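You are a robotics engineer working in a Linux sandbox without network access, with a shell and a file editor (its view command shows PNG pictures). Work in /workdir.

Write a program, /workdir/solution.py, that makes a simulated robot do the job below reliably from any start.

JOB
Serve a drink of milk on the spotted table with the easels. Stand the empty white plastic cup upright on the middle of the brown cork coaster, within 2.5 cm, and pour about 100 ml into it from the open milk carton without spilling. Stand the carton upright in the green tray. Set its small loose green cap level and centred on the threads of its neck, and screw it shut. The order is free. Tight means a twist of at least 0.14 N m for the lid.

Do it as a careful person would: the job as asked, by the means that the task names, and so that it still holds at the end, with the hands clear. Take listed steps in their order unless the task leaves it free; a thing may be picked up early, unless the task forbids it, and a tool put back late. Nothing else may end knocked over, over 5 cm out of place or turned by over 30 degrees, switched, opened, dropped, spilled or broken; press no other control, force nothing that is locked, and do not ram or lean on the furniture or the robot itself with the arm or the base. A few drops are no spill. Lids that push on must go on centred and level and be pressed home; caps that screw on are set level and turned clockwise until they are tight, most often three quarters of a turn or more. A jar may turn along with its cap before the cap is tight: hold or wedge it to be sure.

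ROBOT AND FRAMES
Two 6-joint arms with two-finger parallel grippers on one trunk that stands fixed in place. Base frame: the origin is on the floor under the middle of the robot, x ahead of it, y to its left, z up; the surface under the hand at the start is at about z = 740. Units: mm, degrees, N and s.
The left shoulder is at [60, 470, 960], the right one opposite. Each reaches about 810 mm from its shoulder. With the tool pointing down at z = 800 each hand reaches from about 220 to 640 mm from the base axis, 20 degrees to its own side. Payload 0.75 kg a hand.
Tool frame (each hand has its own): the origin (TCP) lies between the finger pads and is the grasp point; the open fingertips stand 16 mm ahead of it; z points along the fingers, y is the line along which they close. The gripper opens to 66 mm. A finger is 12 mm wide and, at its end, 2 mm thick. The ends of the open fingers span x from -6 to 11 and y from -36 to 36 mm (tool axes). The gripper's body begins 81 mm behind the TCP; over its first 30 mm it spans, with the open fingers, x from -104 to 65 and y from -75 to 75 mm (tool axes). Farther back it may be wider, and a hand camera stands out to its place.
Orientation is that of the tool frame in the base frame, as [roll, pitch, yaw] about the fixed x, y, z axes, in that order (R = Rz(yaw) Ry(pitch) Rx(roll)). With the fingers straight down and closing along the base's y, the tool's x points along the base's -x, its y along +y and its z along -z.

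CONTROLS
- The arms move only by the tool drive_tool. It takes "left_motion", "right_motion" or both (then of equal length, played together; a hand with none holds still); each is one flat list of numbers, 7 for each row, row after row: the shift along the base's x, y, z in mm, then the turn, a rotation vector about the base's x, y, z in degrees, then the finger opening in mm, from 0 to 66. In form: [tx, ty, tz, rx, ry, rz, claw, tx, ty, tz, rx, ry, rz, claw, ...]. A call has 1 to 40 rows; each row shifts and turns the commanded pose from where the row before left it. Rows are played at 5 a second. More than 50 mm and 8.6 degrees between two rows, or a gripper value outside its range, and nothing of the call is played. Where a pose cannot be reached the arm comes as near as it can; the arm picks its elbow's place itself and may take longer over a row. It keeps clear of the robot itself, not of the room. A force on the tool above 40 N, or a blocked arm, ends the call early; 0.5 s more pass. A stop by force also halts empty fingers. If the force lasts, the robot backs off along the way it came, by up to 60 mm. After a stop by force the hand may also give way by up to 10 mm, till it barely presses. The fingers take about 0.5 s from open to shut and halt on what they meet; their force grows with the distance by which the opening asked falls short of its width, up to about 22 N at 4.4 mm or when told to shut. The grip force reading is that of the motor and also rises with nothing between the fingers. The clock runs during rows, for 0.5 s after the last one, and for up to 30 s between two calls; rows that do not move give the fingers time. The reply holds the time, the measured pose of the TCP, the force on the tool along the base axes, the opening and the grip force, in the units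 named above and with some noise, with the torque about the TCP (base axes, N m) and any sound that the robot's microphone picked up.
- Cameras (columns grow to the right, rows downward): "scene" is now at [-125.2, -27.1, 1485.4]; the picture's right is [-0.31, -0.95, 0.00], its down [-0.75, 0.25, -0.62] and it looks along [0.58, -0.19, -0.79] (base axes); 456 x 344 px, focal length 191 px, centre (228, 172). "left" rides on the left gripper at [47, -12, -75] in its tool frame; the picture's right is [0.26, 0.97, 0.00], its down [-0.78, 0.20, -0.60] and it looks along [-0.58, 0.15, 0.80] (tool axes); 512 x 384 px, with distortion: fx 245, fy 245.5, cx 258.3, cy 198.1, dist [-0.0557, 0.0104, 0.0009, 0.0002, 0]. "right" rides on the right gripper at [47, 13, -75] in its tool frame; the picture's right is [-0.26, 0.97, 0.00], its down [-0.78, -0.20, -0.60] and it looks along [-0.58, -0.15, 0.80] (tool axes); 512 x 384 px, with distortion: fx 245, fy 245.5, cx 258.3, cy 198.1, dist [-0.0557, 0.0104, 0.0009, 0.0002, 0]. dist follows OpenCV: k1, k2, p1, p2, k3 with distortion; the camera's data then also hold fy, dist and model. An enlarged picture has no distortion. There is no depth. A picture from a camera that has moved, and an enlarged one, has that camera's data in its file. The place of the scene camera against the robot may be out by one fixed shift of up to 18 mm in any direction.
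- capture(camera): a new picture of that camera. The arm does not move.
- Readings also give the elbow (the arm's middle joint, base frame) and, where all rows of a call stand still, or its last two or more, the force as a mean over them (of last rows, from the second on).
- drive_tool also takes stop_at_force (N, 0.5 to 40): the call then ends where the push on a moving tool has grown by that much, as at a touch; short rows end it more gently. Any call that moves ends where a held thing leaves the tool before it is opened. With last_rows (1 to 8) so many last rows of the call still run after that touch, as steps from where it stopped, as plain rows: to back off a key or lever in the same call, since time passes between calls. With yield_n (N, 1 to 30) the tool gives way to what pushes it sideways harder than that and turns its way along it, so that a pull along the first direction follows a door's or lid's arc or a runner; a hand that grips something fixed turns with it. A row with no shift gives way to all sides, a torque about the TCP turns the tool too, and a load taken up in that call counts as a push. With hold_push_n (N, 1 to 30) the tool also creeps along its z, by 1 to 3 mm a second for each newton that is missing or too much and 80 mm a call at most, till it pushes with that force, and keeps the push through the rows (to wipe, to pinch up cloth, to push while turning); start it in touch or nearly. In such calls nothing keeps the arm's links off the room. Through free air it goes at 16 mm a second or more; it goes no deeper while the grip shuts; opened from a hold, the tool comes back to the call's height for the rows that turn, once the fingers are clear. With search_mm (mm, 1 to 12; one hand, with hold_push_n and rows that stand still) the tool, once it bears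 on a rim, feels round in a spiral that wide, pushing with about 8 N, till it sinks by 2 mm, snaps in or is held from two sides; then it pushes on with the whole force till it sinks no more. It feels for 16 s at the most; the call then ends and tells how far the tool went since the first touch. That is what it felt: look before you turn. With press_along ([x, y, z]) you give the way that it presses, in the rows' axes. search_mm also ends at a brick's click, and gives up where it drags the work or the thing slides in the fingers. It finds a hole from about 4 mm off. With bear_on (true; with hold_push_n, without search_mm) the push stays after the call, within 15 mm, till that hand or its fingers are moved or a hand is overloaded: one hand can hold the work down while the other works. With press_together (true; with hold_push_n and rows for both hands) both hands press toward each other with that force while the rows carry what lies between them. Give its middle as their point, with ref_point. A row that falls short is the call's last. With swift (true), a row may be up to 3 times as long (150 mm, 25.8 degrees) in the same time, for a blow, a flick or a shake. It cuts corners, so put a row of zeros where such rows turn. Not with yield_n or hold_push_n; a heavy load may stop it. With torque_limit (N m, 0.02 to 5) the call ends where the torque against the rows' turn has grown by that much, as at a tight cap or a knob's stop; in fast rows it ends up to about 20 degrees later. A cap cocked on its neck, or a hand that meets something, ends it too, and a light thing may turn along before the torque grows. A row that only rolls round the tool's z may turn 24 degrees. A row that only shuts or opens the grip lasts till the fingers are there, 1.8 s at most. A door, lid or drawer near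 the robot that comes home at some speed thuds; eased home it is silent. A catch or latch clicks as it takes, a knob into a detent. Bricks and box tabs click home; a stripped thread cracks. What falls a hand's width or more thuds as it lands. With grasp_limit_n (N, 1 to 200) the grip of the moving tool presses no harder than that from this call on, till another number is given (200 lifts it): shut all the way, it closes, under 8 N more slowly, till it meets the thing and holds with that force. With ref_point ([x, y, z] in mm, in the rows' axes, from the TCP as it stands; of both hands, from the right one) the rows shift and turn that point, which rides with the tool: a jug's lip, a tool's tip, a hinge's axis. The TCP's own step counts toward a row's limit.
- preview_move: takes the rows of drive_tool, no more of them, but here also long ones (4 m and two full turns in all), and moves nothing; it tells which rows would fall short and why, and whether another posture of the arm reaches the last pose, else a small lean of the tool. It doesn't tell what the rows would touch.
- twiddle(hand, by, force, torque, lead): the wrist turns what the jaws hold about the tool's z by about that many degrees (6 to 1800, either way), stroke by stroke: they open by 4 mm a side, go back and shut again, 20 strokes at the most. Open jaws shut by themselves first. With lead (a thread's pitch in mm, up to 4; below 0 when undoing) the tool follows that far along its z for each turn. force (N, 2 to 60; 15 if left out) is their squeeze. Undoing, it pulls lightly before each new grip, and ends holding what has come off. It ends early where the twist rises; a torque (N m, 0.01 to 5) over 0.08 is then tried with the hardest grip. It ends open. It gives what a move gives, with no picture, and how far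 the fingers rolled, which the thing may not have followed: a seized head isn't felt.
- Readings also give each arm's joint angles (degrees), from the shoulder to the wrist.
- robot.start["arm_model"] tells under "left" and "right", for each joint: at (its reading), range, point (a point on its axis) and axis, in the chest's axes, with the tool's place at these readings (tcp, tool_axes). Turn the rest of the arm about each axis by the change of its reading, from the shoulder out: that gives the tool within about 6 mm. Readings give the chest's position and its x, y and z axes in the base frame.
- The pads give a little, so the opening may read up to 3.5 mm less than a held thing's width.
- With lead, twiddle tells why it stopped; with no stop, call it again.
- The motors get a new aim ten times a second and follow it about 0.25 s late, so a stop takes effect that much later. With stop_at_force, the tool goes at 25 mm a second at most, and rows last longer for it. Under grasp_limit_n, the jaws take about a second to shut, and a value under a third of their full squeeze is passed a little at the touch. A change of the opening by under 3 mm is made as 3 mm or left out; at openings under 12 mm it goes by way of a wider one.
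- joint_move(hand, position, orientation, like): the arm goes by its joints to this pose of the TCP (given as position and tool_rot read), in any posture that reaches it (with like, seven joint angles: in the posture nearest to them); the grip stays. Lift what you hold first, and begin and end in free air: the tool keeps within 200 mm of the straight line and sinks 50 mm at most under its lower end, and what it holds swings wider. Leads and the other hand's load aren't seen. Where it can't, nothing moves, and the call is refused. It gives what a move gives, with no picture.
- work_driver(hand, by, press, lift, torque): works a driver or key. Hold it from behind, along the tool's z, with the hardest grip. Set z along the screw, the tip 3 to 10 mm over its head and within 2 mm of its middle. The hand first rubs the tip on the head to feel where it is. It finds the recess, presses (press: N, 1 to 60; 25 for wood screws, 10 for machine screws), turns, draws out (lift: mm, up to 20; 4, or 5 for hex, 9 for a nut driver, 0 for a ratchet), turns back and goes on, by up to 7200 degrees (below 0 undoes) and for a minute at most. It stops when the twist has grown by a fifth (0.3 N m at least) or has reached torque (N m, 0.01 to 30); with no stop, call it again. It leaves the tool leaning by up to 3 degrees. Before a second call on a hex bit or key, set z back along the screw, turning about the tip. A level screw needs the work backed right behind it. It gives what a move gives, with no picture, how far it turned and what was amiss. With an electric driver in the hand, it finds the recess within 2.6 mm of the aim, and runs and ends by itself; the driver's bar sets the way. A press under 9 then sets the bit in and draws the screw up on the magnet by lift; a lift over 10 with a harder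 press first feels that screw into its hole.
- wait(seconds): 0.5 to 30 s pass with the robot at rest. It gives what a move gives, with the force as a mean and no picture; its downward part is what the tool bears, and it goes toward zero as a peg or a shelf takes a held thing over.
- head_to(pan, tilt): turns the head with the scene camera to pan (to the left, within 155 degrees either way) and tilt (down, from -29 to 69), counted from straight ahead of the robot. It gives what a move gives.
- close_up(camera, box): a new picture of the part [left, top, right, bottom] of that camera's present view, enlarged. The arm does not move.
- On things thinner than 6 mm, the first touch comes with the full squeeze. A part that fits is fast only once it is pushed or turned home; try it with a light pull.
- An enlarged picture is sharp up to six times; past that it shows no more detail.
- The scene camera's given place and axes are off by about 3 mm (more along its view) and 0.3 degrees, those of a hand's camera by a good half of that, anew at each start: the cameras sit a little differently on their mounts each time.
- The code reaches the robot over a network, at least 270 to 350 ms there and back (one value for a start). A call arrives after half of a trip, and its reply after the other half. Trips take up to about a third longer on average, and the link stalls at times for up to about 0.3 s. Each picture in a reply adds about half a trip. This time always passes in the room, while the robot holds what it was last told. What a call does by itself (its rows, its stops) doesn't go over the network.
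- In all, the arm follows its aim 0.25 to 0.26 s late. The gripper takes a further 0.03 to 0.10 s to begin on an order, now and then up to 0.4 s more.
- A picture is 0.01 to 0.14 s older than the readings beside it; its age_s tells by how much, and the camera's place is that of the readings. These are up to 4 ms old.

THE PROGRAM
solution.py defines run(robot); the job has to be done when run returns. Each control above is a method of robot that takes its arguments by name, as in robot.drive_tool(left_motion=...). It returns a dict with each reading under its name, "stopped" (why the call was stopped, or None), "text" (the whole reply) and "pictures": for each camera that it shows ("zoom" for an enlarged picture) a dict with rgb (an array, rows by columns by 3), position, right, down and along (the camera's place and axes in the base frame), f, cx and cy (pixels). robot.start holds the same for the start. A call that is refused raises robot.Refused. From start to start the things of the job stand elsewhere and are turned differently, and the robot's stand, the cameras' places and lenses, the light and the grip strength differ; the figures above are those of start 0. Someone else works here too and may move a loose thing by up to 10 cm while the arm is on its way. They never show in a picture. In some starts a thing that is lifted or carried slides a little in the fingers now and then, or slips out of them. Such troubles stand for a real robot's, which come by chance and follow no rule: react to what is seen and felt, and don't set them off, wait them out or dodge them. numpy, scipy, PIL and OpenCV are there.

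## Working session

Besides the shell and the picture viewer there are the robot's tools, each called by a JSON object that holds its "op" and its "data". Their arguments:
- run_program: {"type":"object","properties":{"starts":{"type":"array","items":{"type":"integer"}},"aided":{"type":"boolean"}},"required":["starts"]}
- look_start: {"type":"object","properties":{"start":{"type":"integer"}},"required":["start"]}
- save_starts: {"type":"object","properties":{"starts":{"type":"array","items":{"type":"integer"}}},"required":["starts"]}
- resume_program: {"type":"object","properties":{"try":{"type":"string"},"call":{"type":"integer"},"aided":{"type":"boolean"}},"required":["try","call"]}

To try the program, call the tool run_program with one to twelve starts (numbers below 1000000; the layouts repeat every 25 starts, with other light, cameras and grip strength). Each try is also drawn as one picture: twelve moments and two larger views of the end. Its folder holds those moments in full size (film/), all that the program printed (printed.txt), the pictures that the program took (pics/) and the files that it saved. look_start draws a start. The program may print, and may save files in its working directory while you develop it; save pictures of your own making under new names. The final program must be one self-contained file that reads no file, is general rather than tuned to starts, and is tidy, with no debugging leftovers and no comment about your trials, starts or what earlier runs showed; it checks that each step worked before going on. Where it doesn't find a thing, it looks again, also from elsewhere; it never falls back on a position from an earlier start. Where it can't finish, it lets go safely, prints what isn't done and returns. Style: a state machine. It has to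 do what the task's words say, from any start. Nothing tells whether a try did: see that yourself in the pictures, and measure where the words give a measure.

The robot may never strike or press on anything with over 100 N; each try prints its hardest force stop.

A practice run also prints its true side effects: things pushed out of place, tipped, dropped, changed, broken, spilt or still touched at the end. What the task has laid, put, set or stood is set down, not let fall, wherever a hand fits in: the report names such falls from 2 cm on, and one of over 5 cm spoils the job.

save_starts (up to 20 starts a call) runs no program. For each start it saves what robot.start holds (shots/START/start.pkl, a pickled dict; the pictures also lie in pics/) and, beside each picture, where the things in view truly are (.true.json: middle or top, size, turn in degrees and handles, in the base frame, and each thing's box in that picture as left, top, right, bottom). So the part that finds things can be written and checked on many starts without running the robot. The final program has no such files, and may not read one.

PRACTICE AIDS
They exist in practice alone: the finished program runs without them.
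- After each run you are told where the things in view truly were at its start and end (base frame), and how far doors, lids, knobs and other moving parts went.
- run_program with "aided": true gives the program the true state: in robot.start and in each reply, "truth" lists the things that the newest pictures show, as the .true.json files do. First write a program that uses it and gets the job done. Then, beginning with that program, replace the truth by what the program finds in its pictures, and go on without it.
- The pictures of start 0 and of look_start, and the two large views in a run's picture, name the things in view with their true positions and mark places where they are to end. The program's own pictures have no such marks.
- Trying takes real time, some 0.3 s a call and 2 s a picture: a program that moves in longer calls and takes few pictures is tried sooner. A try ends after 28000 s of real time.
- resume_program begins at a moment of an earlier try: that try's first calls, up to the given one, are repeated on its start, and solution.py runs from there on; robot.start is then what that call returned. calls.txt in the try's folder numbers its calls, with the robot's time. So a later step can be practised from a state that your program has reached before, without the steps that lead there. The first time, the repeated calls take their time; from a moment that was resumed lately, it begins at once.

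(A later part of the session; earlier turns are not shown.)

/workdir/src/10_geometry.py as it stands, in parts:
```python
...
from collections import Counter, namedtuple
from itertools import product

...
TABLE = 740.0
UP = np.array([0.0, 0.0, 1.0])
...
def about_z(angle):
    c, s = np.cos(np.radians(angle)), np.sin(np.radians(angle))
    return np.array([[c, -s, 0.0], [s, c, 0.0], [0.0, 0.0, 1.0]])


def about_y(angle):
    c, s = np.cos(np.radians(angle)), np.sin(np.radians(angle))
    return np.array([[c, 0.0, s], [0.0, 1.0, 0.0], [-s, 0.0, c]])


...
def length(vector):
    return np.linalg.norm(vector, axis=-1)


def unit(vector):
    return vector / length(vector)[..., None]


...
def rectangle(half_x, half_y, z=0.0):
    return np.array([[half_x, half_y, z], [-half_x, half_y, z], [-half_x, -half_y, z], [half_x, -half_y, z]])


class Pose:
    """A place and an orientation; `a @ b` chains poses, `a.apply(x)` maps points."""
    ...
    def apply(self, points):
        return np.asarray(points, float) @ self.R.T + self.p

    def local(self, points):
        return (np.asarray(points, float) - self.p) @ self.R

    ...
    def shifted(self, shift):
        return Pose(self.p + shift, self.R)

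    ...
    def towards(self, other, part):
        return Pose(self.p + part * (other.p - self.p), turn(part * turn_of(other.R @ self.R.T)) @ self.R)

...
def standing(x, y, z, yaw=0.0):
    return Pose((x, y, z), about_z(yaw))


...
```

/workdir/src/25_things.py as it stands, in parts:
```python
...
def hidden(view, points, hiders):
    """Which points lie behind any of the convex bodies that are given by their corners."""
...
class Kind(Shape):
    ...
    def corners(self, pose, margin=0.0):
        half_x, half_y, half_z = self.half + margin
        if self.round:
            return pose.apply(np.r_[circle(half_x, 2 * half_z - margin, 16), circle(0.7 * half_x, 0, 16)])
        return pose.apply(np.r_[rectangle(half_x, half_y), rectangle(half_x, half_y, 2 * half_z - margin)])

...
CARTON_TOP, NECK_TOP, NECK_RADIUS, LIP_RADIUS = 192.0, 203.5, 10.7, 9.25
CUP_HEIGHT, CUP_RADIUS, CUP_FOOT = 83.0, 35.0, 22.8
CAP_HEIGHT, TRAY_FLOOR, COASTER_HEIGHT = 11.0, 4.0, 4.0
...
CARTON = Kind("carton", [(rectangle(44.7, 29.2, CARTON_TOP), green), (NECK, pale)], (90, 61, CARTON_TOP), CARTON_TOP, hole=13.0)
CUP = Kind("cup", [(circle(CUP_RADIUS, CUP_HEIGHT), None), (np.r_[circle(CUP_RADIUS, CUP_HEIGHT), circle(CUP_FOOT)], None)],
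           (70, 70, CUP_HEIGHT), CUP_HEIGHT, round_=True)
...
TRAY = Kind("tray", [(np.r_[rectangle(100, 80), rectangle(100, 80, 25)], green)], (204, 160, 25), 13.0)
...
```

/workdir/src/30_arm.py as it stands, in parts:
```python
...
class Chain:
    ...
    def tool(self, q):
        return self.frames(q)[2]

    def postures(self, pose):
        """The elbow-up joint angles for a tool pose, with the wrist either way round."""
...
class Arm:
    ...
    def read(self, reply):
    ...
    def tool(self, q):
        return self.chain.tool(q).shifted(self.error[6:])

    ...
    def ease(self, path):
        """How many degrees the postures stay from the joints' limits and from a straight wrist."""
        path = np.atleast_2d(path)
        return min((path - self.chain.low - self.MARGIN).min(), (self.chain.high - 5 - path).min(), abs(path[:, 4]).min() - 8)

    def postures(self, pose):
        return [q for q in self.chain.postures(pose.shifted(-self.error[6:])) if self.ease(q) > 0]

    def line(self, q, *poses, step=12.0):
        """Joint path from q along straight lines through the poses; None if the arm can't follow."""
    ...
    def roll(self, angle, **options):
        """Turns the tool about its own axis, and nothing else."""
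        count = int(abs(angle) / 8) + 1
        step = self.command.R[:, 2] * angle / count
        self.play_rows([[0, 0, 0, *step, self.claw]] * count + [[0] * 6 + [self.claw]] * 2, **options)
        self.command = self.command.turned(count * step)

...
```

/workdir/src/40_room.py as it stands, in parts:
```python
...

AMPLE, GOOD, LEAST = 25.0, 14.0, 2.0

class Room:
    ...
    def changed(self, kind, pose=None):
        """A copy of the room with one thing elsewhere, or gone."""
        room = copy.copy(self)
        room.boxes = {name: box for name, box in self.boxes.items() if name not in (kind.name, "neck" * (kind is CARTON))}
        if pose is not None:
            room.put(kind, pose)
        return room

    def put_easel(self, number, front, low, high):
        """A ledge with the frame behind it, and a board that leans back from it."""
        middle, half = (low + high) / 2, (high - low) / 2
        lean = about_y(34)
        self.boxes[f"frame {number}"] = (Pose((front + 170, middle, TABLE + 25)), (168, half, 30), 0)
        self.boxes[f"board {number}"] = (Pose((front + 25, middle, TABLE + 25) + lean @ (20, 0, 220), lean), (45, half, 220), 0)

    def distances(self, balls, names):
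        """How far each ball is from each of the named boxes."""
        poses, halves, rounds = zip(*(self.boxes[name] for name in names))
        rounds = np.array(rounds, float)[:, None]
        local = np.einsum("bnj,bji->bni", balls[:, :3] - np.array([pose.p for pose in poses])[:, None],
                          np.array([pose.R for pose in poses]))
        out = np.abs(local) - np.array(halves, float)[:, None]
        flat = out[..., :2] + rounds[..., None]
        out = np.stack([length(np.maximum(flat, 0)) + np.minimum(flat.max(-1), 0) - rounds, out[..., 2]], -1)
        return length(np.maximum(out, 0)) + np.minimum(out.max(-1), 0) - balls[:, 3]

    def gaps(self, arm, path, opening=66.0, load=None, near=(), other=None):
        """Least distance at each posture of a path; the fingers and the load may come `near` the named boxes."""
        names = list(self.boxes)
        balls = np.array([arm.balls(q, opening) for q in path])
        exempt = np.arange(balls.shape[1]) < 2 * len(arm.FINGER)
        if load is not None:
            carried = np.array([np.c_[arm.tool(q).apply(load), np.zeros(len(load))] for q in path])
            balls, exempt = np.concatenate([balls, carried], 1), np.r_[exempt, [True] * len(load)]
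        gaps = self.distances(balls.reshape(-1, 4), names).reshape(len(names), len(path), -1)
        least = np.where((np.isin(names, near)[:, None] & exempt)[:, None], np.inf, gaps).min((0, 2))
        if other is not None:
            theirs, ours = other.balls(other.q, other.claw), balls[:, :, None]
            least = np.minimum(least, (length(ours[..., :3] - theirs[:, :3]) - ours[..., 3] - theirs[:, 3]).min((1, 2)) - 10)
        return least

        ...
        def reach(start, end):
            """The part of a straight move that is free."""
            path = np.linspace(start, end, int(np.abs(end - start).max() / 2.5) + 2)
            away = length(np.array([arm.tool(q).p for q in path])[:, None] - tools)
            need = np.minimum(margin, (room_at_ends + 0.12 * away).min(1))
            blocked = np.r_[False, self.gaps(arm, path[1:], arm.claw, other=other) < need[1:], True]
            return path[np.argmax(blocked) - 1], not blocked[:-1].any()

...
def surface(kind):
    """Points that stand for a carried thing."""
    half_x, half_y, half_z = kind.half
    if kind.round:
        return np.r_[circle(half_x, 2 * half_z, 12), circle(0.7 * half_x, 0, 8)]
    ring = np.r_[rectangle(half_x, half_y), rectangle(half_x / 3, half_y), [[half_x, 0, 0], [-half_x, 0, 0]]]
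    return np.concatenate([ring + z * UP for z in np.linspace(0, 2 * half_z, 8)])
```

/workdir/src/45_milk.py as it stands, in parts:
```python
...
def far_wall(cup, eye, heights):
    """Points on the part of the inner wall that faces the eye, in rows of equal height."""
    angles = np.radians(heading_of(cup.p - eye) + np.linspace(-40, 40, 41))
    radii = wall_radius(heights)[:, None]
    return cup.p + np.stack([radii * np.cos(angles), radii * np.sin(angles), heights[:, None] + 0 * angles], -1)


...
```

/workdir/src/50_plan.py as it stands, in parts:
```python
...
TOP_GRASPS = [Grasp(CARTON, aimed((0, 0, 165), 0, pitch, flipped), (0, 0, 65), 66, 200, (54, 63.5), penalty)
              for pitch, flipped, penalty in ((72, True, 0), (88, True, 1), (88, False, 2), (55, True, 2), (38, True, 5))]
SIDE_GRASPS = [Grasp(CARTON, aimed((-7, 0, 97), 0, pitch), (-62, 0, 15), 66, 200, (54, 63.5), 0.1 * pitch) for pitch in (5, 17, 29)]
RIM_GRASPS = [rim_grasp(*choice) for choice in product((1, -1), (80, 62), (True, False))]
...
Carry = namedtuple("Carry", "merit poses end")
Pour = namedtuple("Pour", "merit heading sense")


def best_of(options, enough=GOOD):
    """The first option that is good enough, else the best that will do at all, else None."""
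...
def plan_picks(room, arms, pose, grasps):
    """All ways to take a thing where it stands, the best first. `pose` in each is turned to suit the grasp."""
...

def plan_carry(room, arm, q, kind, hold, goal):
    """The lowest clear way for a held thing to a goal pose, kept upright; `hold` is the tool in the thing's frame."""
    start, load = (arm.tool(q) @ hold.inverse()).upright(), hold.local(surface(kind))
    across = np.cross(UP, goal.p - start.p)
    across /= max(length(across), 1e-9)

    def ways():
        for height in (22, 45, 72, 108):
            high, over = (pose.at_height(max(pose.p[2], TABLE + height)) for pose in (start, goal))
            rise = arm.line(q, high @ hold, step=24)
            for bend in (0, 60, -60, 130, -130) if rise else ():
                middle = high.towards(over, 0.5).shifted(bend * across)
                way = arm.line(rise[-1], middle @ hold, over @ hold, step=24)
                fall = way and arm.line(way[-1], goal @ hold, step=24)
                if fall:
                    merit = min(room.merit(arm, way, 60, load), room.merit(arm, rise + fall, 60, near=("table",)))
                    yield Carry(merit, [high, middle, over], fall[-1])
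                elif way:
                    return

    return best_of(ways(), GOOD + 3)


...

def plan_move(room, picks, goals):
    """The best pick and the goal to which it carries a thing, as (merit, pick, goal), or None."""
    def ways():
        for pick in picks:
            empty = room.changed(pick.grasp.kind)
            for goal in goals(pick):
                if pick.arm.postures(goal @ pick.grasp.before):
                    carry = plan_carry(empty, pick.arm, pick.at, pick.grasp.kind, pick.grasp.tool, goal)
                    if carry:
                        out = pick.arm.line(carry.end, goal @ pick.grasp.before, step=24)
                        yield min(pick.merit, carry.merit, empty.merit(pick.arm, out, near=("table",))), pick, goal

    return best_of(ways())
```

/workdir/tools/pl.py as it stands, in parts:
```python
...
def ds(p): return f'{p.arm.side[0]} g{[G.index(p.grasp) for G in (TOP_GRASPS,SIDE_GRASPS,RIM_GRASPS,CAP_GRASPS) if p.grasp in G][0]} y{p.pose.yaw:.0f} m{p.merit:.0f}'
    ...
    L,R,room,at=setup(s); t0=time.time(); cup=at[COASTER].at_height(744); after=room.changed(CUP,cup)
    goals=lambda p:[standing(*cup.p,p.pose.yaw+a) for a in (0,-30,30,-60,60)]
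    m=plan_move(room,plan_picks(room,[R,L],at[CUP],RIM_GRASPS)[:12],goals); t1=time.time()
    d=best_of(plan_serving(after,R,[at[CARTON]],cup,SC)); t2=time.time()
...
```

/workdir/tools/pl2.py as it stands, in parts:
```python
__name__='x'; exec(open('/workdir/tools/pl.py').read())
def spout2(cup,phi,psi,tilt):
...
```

```bash
cd /workdir && python - <<'E'
p='src/50_plan.py'; s=open(p).read()
a=s.index("def plan_carry("); 
s=s[:a]+'''def plan_carry(room, arm, q, kind, hold, goal, other=None):
    """The lowest clear way for a held thing to a goal pose; `hold` is the tool's pose in the thing's frame."""
    ends, load = (arm.tool(q), goal @ hold), hold.local(surface(kind))
    across = np.cross(UP, ends[1].p - ends[0].p)
    across /= max(length(across), 1e-9)

    def ways():
        for height in (22, 45, 72, 108, 150):
            high, over = (end.shifted(max(0, TABLE + height - end.apply(load)[:, 2].min()) * UP) for end in ends)
            rise, best = arm.line(q, high, step=24), -np.inf
            for bend, turned in BENDS if rise and arm.postures(over) else ():
                middle = Pose((high.p + over.p) / 2 + bend * across, high.towards(over, turned).R)
                way = arm.line(rise[-1], middle, over, step=24)
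                merit = room.merit(arm, way, 60, load, other=other)
                fall = merit > LEAST and arm.line(way[-1], ends[1], step=24)
                if fall:
                    merit = min(merit, room.merit(arm, rise + fall, 60, near=("table",), other=other))
                    yield Carry(merit, [high, middle, over], fall[-1])

    return best_of(ways(), GOOD + 2)


def tray_spots(tray):
    """Poses for the carton that leave room to the tray's walls."""
    for yaw, x, y in product(range(0, 106, 15), (0, -25, 25), (0, -25, 25, -48, 48)):
        spot = standing(*(tray.p[:2] + (x, y)), TABLE + TRAY_FLOOR, yaw)
        if np.all(np.abs(tray.local(CARTON.corners(spot))[:, :2]) < (87, 67)):
            yield spot


def spout(cup, pour, tilt):
    """The tilted carton's pose: its lip over the cup, its body just clear of the rim and the table."""
    R = about_z(pour.heading) @ about_y(tilt) @ about_z(-pour.side)
    lip = LIP_RADIUS * about_z(pour.side)[:, 0] + NECK_TOP * UP
    pose = Pose(cup.p - 8 * about_z(pour.heading)[:, 0] - R @ lip, R)
    points = pose.apply(CARTON_SKIN) - cup.p
    off_rim = np.maximum(length(points[:, :2]) - CUP_RADIUS - 6, 0)
    return pose.shifted(max(np.max(CUP_HEIGHT + 11 - 1.5 * off_rim - points[:, 2]), 22 - points[:, 2].min()) * UP)


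def plan_pours(room, arm, hold, cup, scene):
    """All ways to tilt the carton over the cup with the milk's level in view, the best first."""
    load, pours = hold.local(surface(CARTON)), []
    wall = far_wall(cup, scene.pose.p, np.array([35.0, 52.0])).reshape(-1, 3)
    for heading, side in product(range(40, 290, 15), range(-90, 91, 30)):
        pour = Pour(0, heading, side, None)
        for q in arm.postures(spout(cup, pour, READY_TILT) @ hold):
            poses = [spout(cup, pour, tilt) for tilt in (75, 92, LAST_TILT)]
            if np.any([hidden(scene, wall, [CARTON.corners(pose, 4)]) for pose in poses], 0).mean() > 0.4:
                break
            path = arm.line(q, *[pose @ hold for pose in poses], step=24)
            merit = room.merit(arm, path, 60, load, near=("cup",))
            if merit > LEAST:
                blocked = np.any([hidden(scene, wall, [CARTON.corners(pose, 4)]) for pose in poses], 0)
                for balls in (arm.balls(q, 60) for q in (path[-1], path[-5])):
                    off = np.cross(balls[:, None, :3] - scene.pose.p, unit(wall - scene.pose.p))
                    blocked |= np.any(length(off) < balls[:, 3:] + 3, 0)
                pours.append(Pour(min(merit, AMPLE - 45 * blocked.mean()), heading, side, q))
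    return sorted((pour for pour in pours if pour.merit > LEAST), key=lambda pour: -pour.merit - 0.04 * abs(pour.side))


def plan_way_to_pour(room, arm, q, hold, cup, pours):
    """The best of the pours that the carton can be carried to from posture q, as (merit, pour, carry), or None."""
    def ways():
        for pour in [pour for pour in pours if pour.ready[4] * q[4] > 0][:5]:
            carry = plan_carry(room, arm, q, CARTON, hold, spout(cup, pour, READY_TILT))
            if carry and np.abs(carry.end - pour.ready).max() < 5:
                yield min(pour.merit, carry.merit), pour, carry

    return best_of(ways())


def plan_serving(room, arm, spots, cup, scene):
    """Side picks of the carton at any of the spots that lead to a pour, as (merit, pick); the likeliest first."""
    empty = room.changed(CARTON)
    pours = {grasp: plan_pours(empty, arm, grasp.tool, cup, scene) for grasp in SIDE_GRASPS}

    def promise(pick):
        return min(pick.merit, max((pour.merit for pour in pours[pick.grasp] if pour.ready[4] * pick.at[4] > 0), default=0))

    picks = [pick for spot in spots for pick in plan_picks(room.changed(CARTON, spot), [arm], spot, SIDE_GRASPS) if promise(pick)]
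    for pick in sorted(picks, key=lambda pick: pick.grasp.penalty - promise(pick) - 0.03 * arm.ease(pick.at)):
        way = plan_way_to_pour(empty, arm, pick.at, pick.grasp.tool, cup, pours[pick.grasp])
        yield way and (min(pick.merit, way[0]), pick)


'''+s[s.index("def plan_move("):]
s=s.replace('''Pour = namedtuple("Pour", "merit heading sense")
''','''Pour = namedtuple("Pour", "merit heading side ready")

READY_TILT, LAST_TILT = 55.0, 110.0
BENDS = [(0, 0.5), (70, 0.5), (-70, 0.5), (0, 0.15), (0, 0.85), (140, 0.5), (-140, 0.5)]
CARTON_SKIN = np.concatenate([np.linspace(a, b, 12) for z in (0, *range(112, 193, 8))
                              for a, b in zip(rectangle(45, 30.5, z), np.roll(rectangle(45, 30.5, z), 1, 0))])
''').replace("rise, best = arm.line(q, high, step=24), -np.inf","rise = arm.line(q, high, step=24)")
open(p,'w').write(s)
p='src/40_room.py'; s=open(p).read()
s=s.replace('''            theirs, ours = other.balls(other.q, other.claw), balls[:, :, None]
            least = np.minimum(least, (length(ours[..., :3] - theirs[:, :3]) - ours[..., 3] - theirs[:, 3]).min((1, 2)) - 10)''','''            ours = balls[:, :, None]
            least = np.minimum(least, (length(ours[..., :3] - other[:, :3]) - ours[..., 3] - other[:, 3]).min((1, 2)) - 10)''')
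s=s.replace('''        """Least distance at each posture of a path; the fingers and the load may come `near` the named boxes."""''','''        """Least distance, at each posture of a path, to the boxes and to the `other` arm's balls.

        The fingers and the load may come `near` the named boxes.
        """''')
open(p,'w').write(s)
p='tools/pl.py'; s=open(p).read()
a=s.index("    m=plan_move(room,plan_picks(room,[R,L],at[CUP]")
s=s[:a]+'''    nc=room.changed(CARTON); m=plan_move(nc,plan_picks(nc,[R,L],at[CUP],RIM_GRASPS)[:12],goals); t1=time.time()
    d=best_of(plan_serving(after,R,[at[CARTON]],cup,SC)); t2=time.time()
    import itertools
    sv=best_of(itertools.islice(plan_serving(after,R,tray_spots(at[TRAY]),cup,SC),12)); t3=time.time()
    tp=plan_picks(room,[R,L],at[CARTON],TOP_GRASPS)
    mv=sv and plan_move(room,tp,lambda p:[sv[1].pose,sv[1].pose@Pose(R=about_z(180))]); t4=time.time()
    w=sv and plan_way_to_pour(after.changed(CARTON),R,sv[1].at,sv[1].grasp.tool,cup,plan_pours(after.changed(CARTON),R,sv[1].grasp.tool,cup,SC))
    print(s,'cup',m and (round(m[0]),ds(m[1])),'direct',d and round(d[0]),'serve',sv and (round(sv[0]),ds(sv[1]),(sv[1].pose.p-at[TRAY].p)[:2].round().tolist(),w[1][1:3],round(w[2].poses[0].p[2]-841)),'stage',mv and (round(mv[0]),ds(mv[1])) or [ds(p) for p in tp],np.round(np.diff([t0,t1,t2,t3,t4])),flush=True)
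'''
open(p,'w').write(s)
E
(python tools/pl.py $(seq 0 12) > /tmp/a1 2>&1 & python tools/pl.py $(seq 13 24) > /tmp/a2 2>&1; wait); cat /tmp/a1 /tmp/a2
```

```text
0 cup (22, 'r g4 y-103 m25') direct 14 serve (17, 'r g0 y90 m22', [0.0, -25.0], (175, 60), 41) stage (20, 'r g0 y-128 m25') [3. 3. 3. 0.]
1 cup (22, 'r g0 y106 m25') direct 14 serve (20, 'r g1 y75 m21', [0.0, -25.0], (70, 30), 146) stage (20, 'l g0 y-125 m25') [0. 2. 2. 0.]
2 cup (22, 'r g4 y-70 m25') direct None serve (17, 'r g0 y90 m22', [25.0, -25.0], (100, -30), 68) stage (20, 'r g3 y166 m20') [1. 2. 3. 0.]
3 cup (22, 'r g4 y-25 m25') direct None serve (21, 'r g1 y105 m21', [-25.0, -25.0], (175, 0), 68) stage (20, 'r g0 y135 m25') [0. 2. 3. 0.]
4 cup (19, 'r g4 y-83 m25') direct 10 serve (14, 'r g1 y75 m21', [-25.0, -25.0], (85, 30), 104) stage (20, 'l g0 y-115 m25') [0. 2. 2. 0.]
5 cup (22, 'r g4 y-51 m25') direct None serve (21, 'r g0 y105 m22', [-25.0, 25.0], (100, -30), 104) stage (20, 'r g0 y-176 m25') [2. 2. 3. 0.]
6 cup (22, 'r g4 y-69 m25') direct None serve (18, 'r g0 y75 m22', [0.0, 25.0], (250, -30), 41) stage (20, 'r g3 y117 m20') [0. 2. 3. 0.]
7 cup (22, 'r g4 y-79 m25') direct None serve (22, 'r g0 y105 m22', [-25.0, 25.0], (85, -30), 104) stage (20, 'r g0 y-144 m25') [0. 2. 3. 0.]
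8 cup (22, 'r g0 y85 m25') direct None serve (17, 'r g1 y75 m21', [-25.0, -25.0], (190, 60), 41) stage ['r g2 y46 m25', 'r g1 y-134 m17'] [0. 3. 3. 0.]
9 cup (22, 'r g0 y89 m25') direct 7 serve (20, 'r g1 y75 m21', [-25.0, -25.0], (70, 30), 146) stage (20, 'l g3 y-123 m20') [0. 2. 2. 0.]
10 cup (22, 'r g4 y-38 m25') direct None serve (17, 'r g1 y90 m21', [-25.0, -25.0], (70, 30), 146) stage (20, 'l g0 y-81 m25') [0. 2. 2. 0.]
11 cup (22, 'r g4 y-28 m25') direct None serve (17, 'r g0 y60 m22', [0.0, 25.0], (250, -30), 41) stage ['r g0 y-172 m25', 'r g0 y8 m25', 'r g1 y-172 m25', 'r g1 y8 m25', 'r g2 y8 m25', 'r g2 y-172 m25', 'r g3 y8 m20', 'r g3 y8 m20', 'r g3 y-172 m20', 'r g0 y8 m12', 'r g4 y8 m14', 'r g4 y8 m14', 'r g4 y-172 m3'] [0. 2. 3. 0.]
12 cup (19, 'r g3 y31 m19') direct 7 serve (13, 'r g1 y75 m13', [-25.0, -25.0], (85, 30), 68) stage (14, 'l g4 y-98 m14') [ 0.  7. 14.  0.]
13 cup (10, 'r g4 y-128 m21') direct None serve (21, 'r g0 y105 m21', [0.0, 25.0], (100, -30), 104) stage (16, 'r g3 y107 m20') [18.  3.  3.  0.]
14 cup (22, 'r g4 y-44 m25') direct None serve (15, 'r g1 y75 m21', [25.0, -25.0], (220, 30), 68) stage (17, 'r g3 y107 m20') [0. 2. 3. 0.]
15 cup (18, 'r g0 y68 m22') direct None serve (11, 'r g2 y75 m11', [-25.0, -25.0], (85, 30), 68) stage ['l g4 y-38 m9', 'l g4 y-38 m3'] [0. 1. 8. 0.]
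16 cup (20, 'r g0 y76 m25') direct 11 serve (13, 'r g1 y75 m13', [-25.0, -25.0], (85, 30), 68) stage (19, 'l g0 y23 m19') [ 0.  5. 15.  0.]
17 cup (22, 'r g4 y-31 m25') direct 11 serve (21, 'r g1 y90 m21', [-25.0, -25.0], (175, 0), 68) stage (8, 'l g3 y11 m8') [0. 6. 7. 1.]
18 cup (18, 'r g4 y-75 m25') direct 11 serve (17, 'r g1 y75 m21', [-25.0, -25.0], (190, 60), 41) stage ['r g0 y18 m25', 'r g1 y18 m24', 'r g2 y18 m24', 'r g3 y18 m20', 'r g3 y18 m20', 'r g4 y18 m14', 'r g4 y18 m14', 'r g1 y-162 m7', 'r g2 y-162 m7'] [0. 3. 3. 0.]
19 cup (22, 'r g4 y-21 m25') direct None serve (21, 'r g1 y90 m21', [-25.0, -25.0], (70, 30), 146) stage (20, 'r g3 y100 m20') [0. 2. 2. 0.]
20 cup (22, 'r g0 y95 m25') direct 13 serve (16, 'r g1 y90 m21', [25.0, -25.0], (55, 30), 104) stage (20, 'r g0 y140 m25') [0. 2. 2. 0.]
21 cup (22, 'r g4 y-28 m25') direct None serve (22, 'r g0 y105 m22', [-25.0, 25.0], (85, -30), 104) stage (20, 'r g0 y-171 m25') [0. 3. 5. 0.]
22 cup (22, 'r g4 y-106 m25') direct 14 serve (19, 'r g0 y90 m20', [0.0, 25.0], (70, -30), 68) stage (16, 'r g0 y117 m25') [0. 5. 4. 0.]
23 cup (20, 'r g4 y-81 m25') direct 20 serve (16, 'r g1 y75 m21', [-25.0, -25.0], (205, 60), 41) stage ['r g3 y12 m20', 'r g3 y12 m20', 'r g4 y12 m14', 'r g4 y12 m14'] [0. 3. 3. 0.]
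24 cup (14, 'r g6 y-114 m25') direct None serve (21, 'r g1 y105 m21', [-25.0, -25.0], (190, 0), 68) stage (20, 'r g0 y107 m25') [6. 2. 2. 0.]
```

```bash
cd /workdir && python - <<'E'
p='src/50_plan.py'; s=open(p).read()
a=s.index("def plan_serving("); 
s=s[:a]+'''def plan_serving(room, arm, spots, cup, scene, reach=lambda spot: (AMPLE,)):
    """A side pick of the carton, at one of the spots, that leads to a pour: (merit, pick, how it gets there), or None."""
    empty = room.changed(CARTON)
    pours = {grasp: plan_pours(empty, arm, grasp.tool, cup, scene) for grasp in SIDE_GRASPS}

    def promise(pick):
        return min(pick.merit, max((pour.merit for pour in pours[pick.grasp] if pour.ready[4] * pick.at[4] > 0), default=0))

    def ways():
        picks = [pick for spot in spots for pick in plan_picks(room.changed(CARTON, spot), [arm], spot, SIDE_GRASPS) if promise(pick)]
        for pick in sorted(picks, key=lambda pick: pick.grasp.penalty - promise(pick) - 0.03 * arm.ease(pick.at)):
            move = reach(pick.pose)
            if move:
                way = plan_way_to_pour(empty, arm, pick.at, pick.grasp.tool, cup, pours[pick.grasp])
                yield way and (min(pick.merit, move[0], way[0]), pick, move)

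    return best_of(islice(ways(), 15))


def plan_move(room, picks, goals):
    """The best pick and the goal to which it carries a thing, as (merit, pick, goal), or None."""
    def ways():
        for pick in picks:
            arm, grasp, empty = pick.arm, pick.grasp, room.changed(pick.grasp.kind)
            for goal in goals(pick.pose):
                for q in arm.postures(goal @ grasp.before):
                    merit = empty.merit(arm, arm.line(q, goal @ grasp.tool, step=24), near=("table",))
                    if merit > LEAST and q[4] * pick.at[4] > 0:
                        carry = plan_carry(empty, arm, pick.at, grasp.kind, grasp.tool, goal)
                        yield carry and (min(pick.merit, carry.merit, merit), pick, goal)

    return best_of(islice(ways(), 8))


def plan_staging(room, arms, at, cup, scene):
    """A move of the carton into the tray, best to where the right hand can take it to pour: (merit, pick, goal), or None."""
    picks = plan_picks(room, arms, at[CARTON], TOP_GRASPS)
    spots = list(tray_spots(at[TRAY]))
    serving = plan_serving(room.changed(CUP, cup), arms[0], spots, cup, scene,
                           lambda spot: plan_move(room, picks, lambda _: (spot, spot @ Pose(R=about_z(180)))))
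    if serving and serving[0] > FAIR:
        return serving[2]
    anywhere = plan_move(room, picks, lambda _: (spot @ Pose(R=about_z(yaw)) for spot in spots for yaw in (0, 120, 180, 300)
                                                 if in_tray(at[TRAY], spot @ Pose(R=about_z(yaw)), 12)))
    return serving[2] if serving and (anywhere is None or in_tray(at[TRAY], at[CARTON])) else anywhere
'''
s=s.replace('''def tray_spots(tray):''','''def in_tray(tray, carton, margin=0.0):
    return bool(np.all(np.abs(tray.local(CARTON.corners(carton))[:, :2]) < np.array([100, 80]) - margin))


def tray_spots(tray):''').replace("if np.all(np.abs(tray.local(CARTON.corners(spot))[:, :2]) < (87, 67)):","if in_tray(tray, spot, 12):")
open(p,'w').write(s)
p='src/10_geometry.py'; s=open(p).read(); s=s.replace("import product","import islice, product"); open(p,'w').write(s)
p='src/40_room.py'; s=open(p).read()
s=s.replace("AMPLE, GOOD, LEAST = 25.0, 14.0, 2.0","AMPLE, GOOD, FAIR, LEAST = 25.0, 14.0, 9.0, 2.0")
a=s.index("    def put_easel"); b=s.index("    def distances")
s=s[:a]+'''    def put_easel(self, number, front, low, high):
        """A ledge with the frame behind it, a board that leans back from it, and a picture on the board."""
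        middle, half = (low + high) / 2, (high - low) / 2
        board = Pose((front + 13, middle, TABLE + 25), about_y(34))
        self.boxes[f"frame {number}"] = (Pose((front + 170, middle, TABLE + 25)), (168, half, 28), 0)
        self.boxes[f"board {number}"] = (board @ Pose((25, 0, 190)), (25, half, 190), 0)
        self.boxes[f"picture {number}"] = (board @ Pose((0, np.sign(middle) * 85, 225)), (19, half, 225), 0)

'''+s[b:]
open(p,'w').write(s)
p='tools/pl.py'; s=open(p).read()
a=s.index("    goals=lambda p")
s=s[:a]+'''    mv=plan_staging(room,[R,L],at,cup,SC); t1=time.time(); txt=''
    for i in range(2):
        if not mv: break
        at[CARTON]=mv[2]; room=room.changed(CARTON,mv[2]); sv=plan_serving(room.changed(CUP,cup),R,[mv[2]],cup,SC)
        txt+=f' stage {mv[0]:.0f} {ds(mv[1])} -> {(mv[2].p-at[TRAY].p)[:2].round()} serve {sv and (round(sv[0]),ds(sv[1]))}'
        if sv and sv[0]>FAIR: break
        mv=plan_staging(room,[R,L],at,cup,SC)
    m=plan_move(room,plan_picks(room,[R,L],at[CUP],RIM_GRASPS),lambda p:[standing(*cup.p,p.yaw+a) for a in (0,-40,40)])
    print(s,txt,'cup',m and (round(m[0]),ds(m[1])),round(t1-t0),round(time.time()-t1),flush=True)
'''
open(p,'w').write(s)
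E
(python tools/pl.py $(seq 0 12) > /tmp/a1 2>&1 & python tools/pl.py $(seq 13 24) > /tmp/a2 2>&1; wait); cat /tmp/a1 /tmp/a2
```

```text
0  stage 20 r g0 y-128 m25 -> [  0. -25.] serve (17, 'r g0 y90 m22') cup (22, 'r g4 y-123 m25') 3 3
1  stage 20 l g0 y-125 m25 -> [  0. -25.] serve (20, 'r g1 y75 m21') cup (22, 'r g0 y106 m25') 3 3
2  stage 20 r g3 y166 m20 -> [ 25. -25.] serve (17, 'r g0 y90 m22') cup (22, 'r g0 y170 m25') 5 5
3  stage 20 r g2 y135 m25 -> [-25. -25.] serve (18, 'r g1 y75 m21') cup (22, 'r g4 y-25 m25') 5 3
4  stage 20 l g0 y-115 m25 -> [-25. -25.] serve (14, 'r g1 y75 m21') cup (21, 'r g0 y77 m25') 3 2
5  stage 20 r g0 y-176 m25 -> [-25.  25.] serve (18, 'r g0 y105 m22') cup (22, 'r g4 y-51 m25') 3 4
6  stage 20 r g3 y117 m20 -> [ 0. 25.] serve (18, 'r g0 y75 m22') cup (22, 'r g4 y-69 m25') 5 3
7  stage 20 r g0 y-144 m25 -> [-25.  25.] serve (22, 'r g0 y105 m22') cup (22, 'r g4 y-79 m25') 4 3
8  cup (25, 'r g0 y85 m25') 3 0
9  stage 20 l g3 y-123 m20 -> [-25. -25.] serve (20, 'r g1 y75 m21') cup (22, 'r g0 y89 m25') 2 2
10  stage 20 l g0 y-81 m25 -> [-25. -25.] serve (17, 'r g1 y90 m21') cup (22, 'r g4 y-38 m25') 3 2
11  stage 20 r g3 y-172 m20 -> [ 0. 25.] serve (18, 'r g0 y75 m22') cup (22, 'r g4 y-28 m25') 3 3
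12  stage 14 l g4 y-98 m14 -> [-25. -25.] serve (13, 'r g1 y75 m13') cup (22, 'r g3 y51 m25') 29 9
13  stage 20 r g3 y107 m20 -> [ 0. 25.] serve (21, 'r g0 y105 m21') cup (15, 'r g2 y-28 m25') 4 4
14  stage 17 r g3 y107 m20 -> [ 25. -25.] serve (15, 'r g1 y75 m21') cup (22, 'r g4 y-44 m25') 5 3
15  stage 9 l g4 y-38 m9 -> [0. 0.] serve None stage 17 l g2 y0 m17 -> [-25. -25.] serve (11, 'r g2 y75 m11') cup (22, 'r g0 y88 m25') 7 14
16  stage 19 l g0 y23 m19 -> [-25. -25.] serve (13, 'r g1 y75 m13') cup (22, 'r g0 y96 m25') 22 5
17  stage 13 l g4 y11 m14 -> [-25.  25.] serve (13, 'r g1 y75 m21') cup (22, 'r g4 y-31 m25') 29 12
18  stage 17 r g0 y18 m25 -> [  0. -25.] serve (17, 'r g1 y45 m17') cup (18, 'r g0 y85 m25') 15 4
19  stage 20 r g3 y100 m20 -> [-25. -25.] serve (19, 'r g1 y75 m21') cup (22, 'r g4 y-21 m25') 3 2
20  stage 20 r g0 y140 m25 -> [ 25. -25.] serve (16, 'r g1 y90 m21') cup (22, 'r g0 y95 m25') 3 2
21  stage 20 r g0 y-171 m25 -> [-25.  25.] serve (22, 'r g0 y105 m22') cup (22, 'r g4 y-28 m25') 4 3
22  stage 16 r g0 y117 m25 -> [ 0. 25.] serve (19, 'r g0 y90 m20') cup (22, 'r g4 y-86 m25') 3 3
23  stage 14 r g4 y12 m14 -> [  0. -25.] serve (16, 'r g1 y45 m21') cup (20, 'r g4 y-81 m25') 5 2
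24  stage 17 r g3 y107 m20 -> [ 25. -25.] serve (21, 'r g1 y75 m21') cup (15, 'r g2 y-14 m25') 3 3
```

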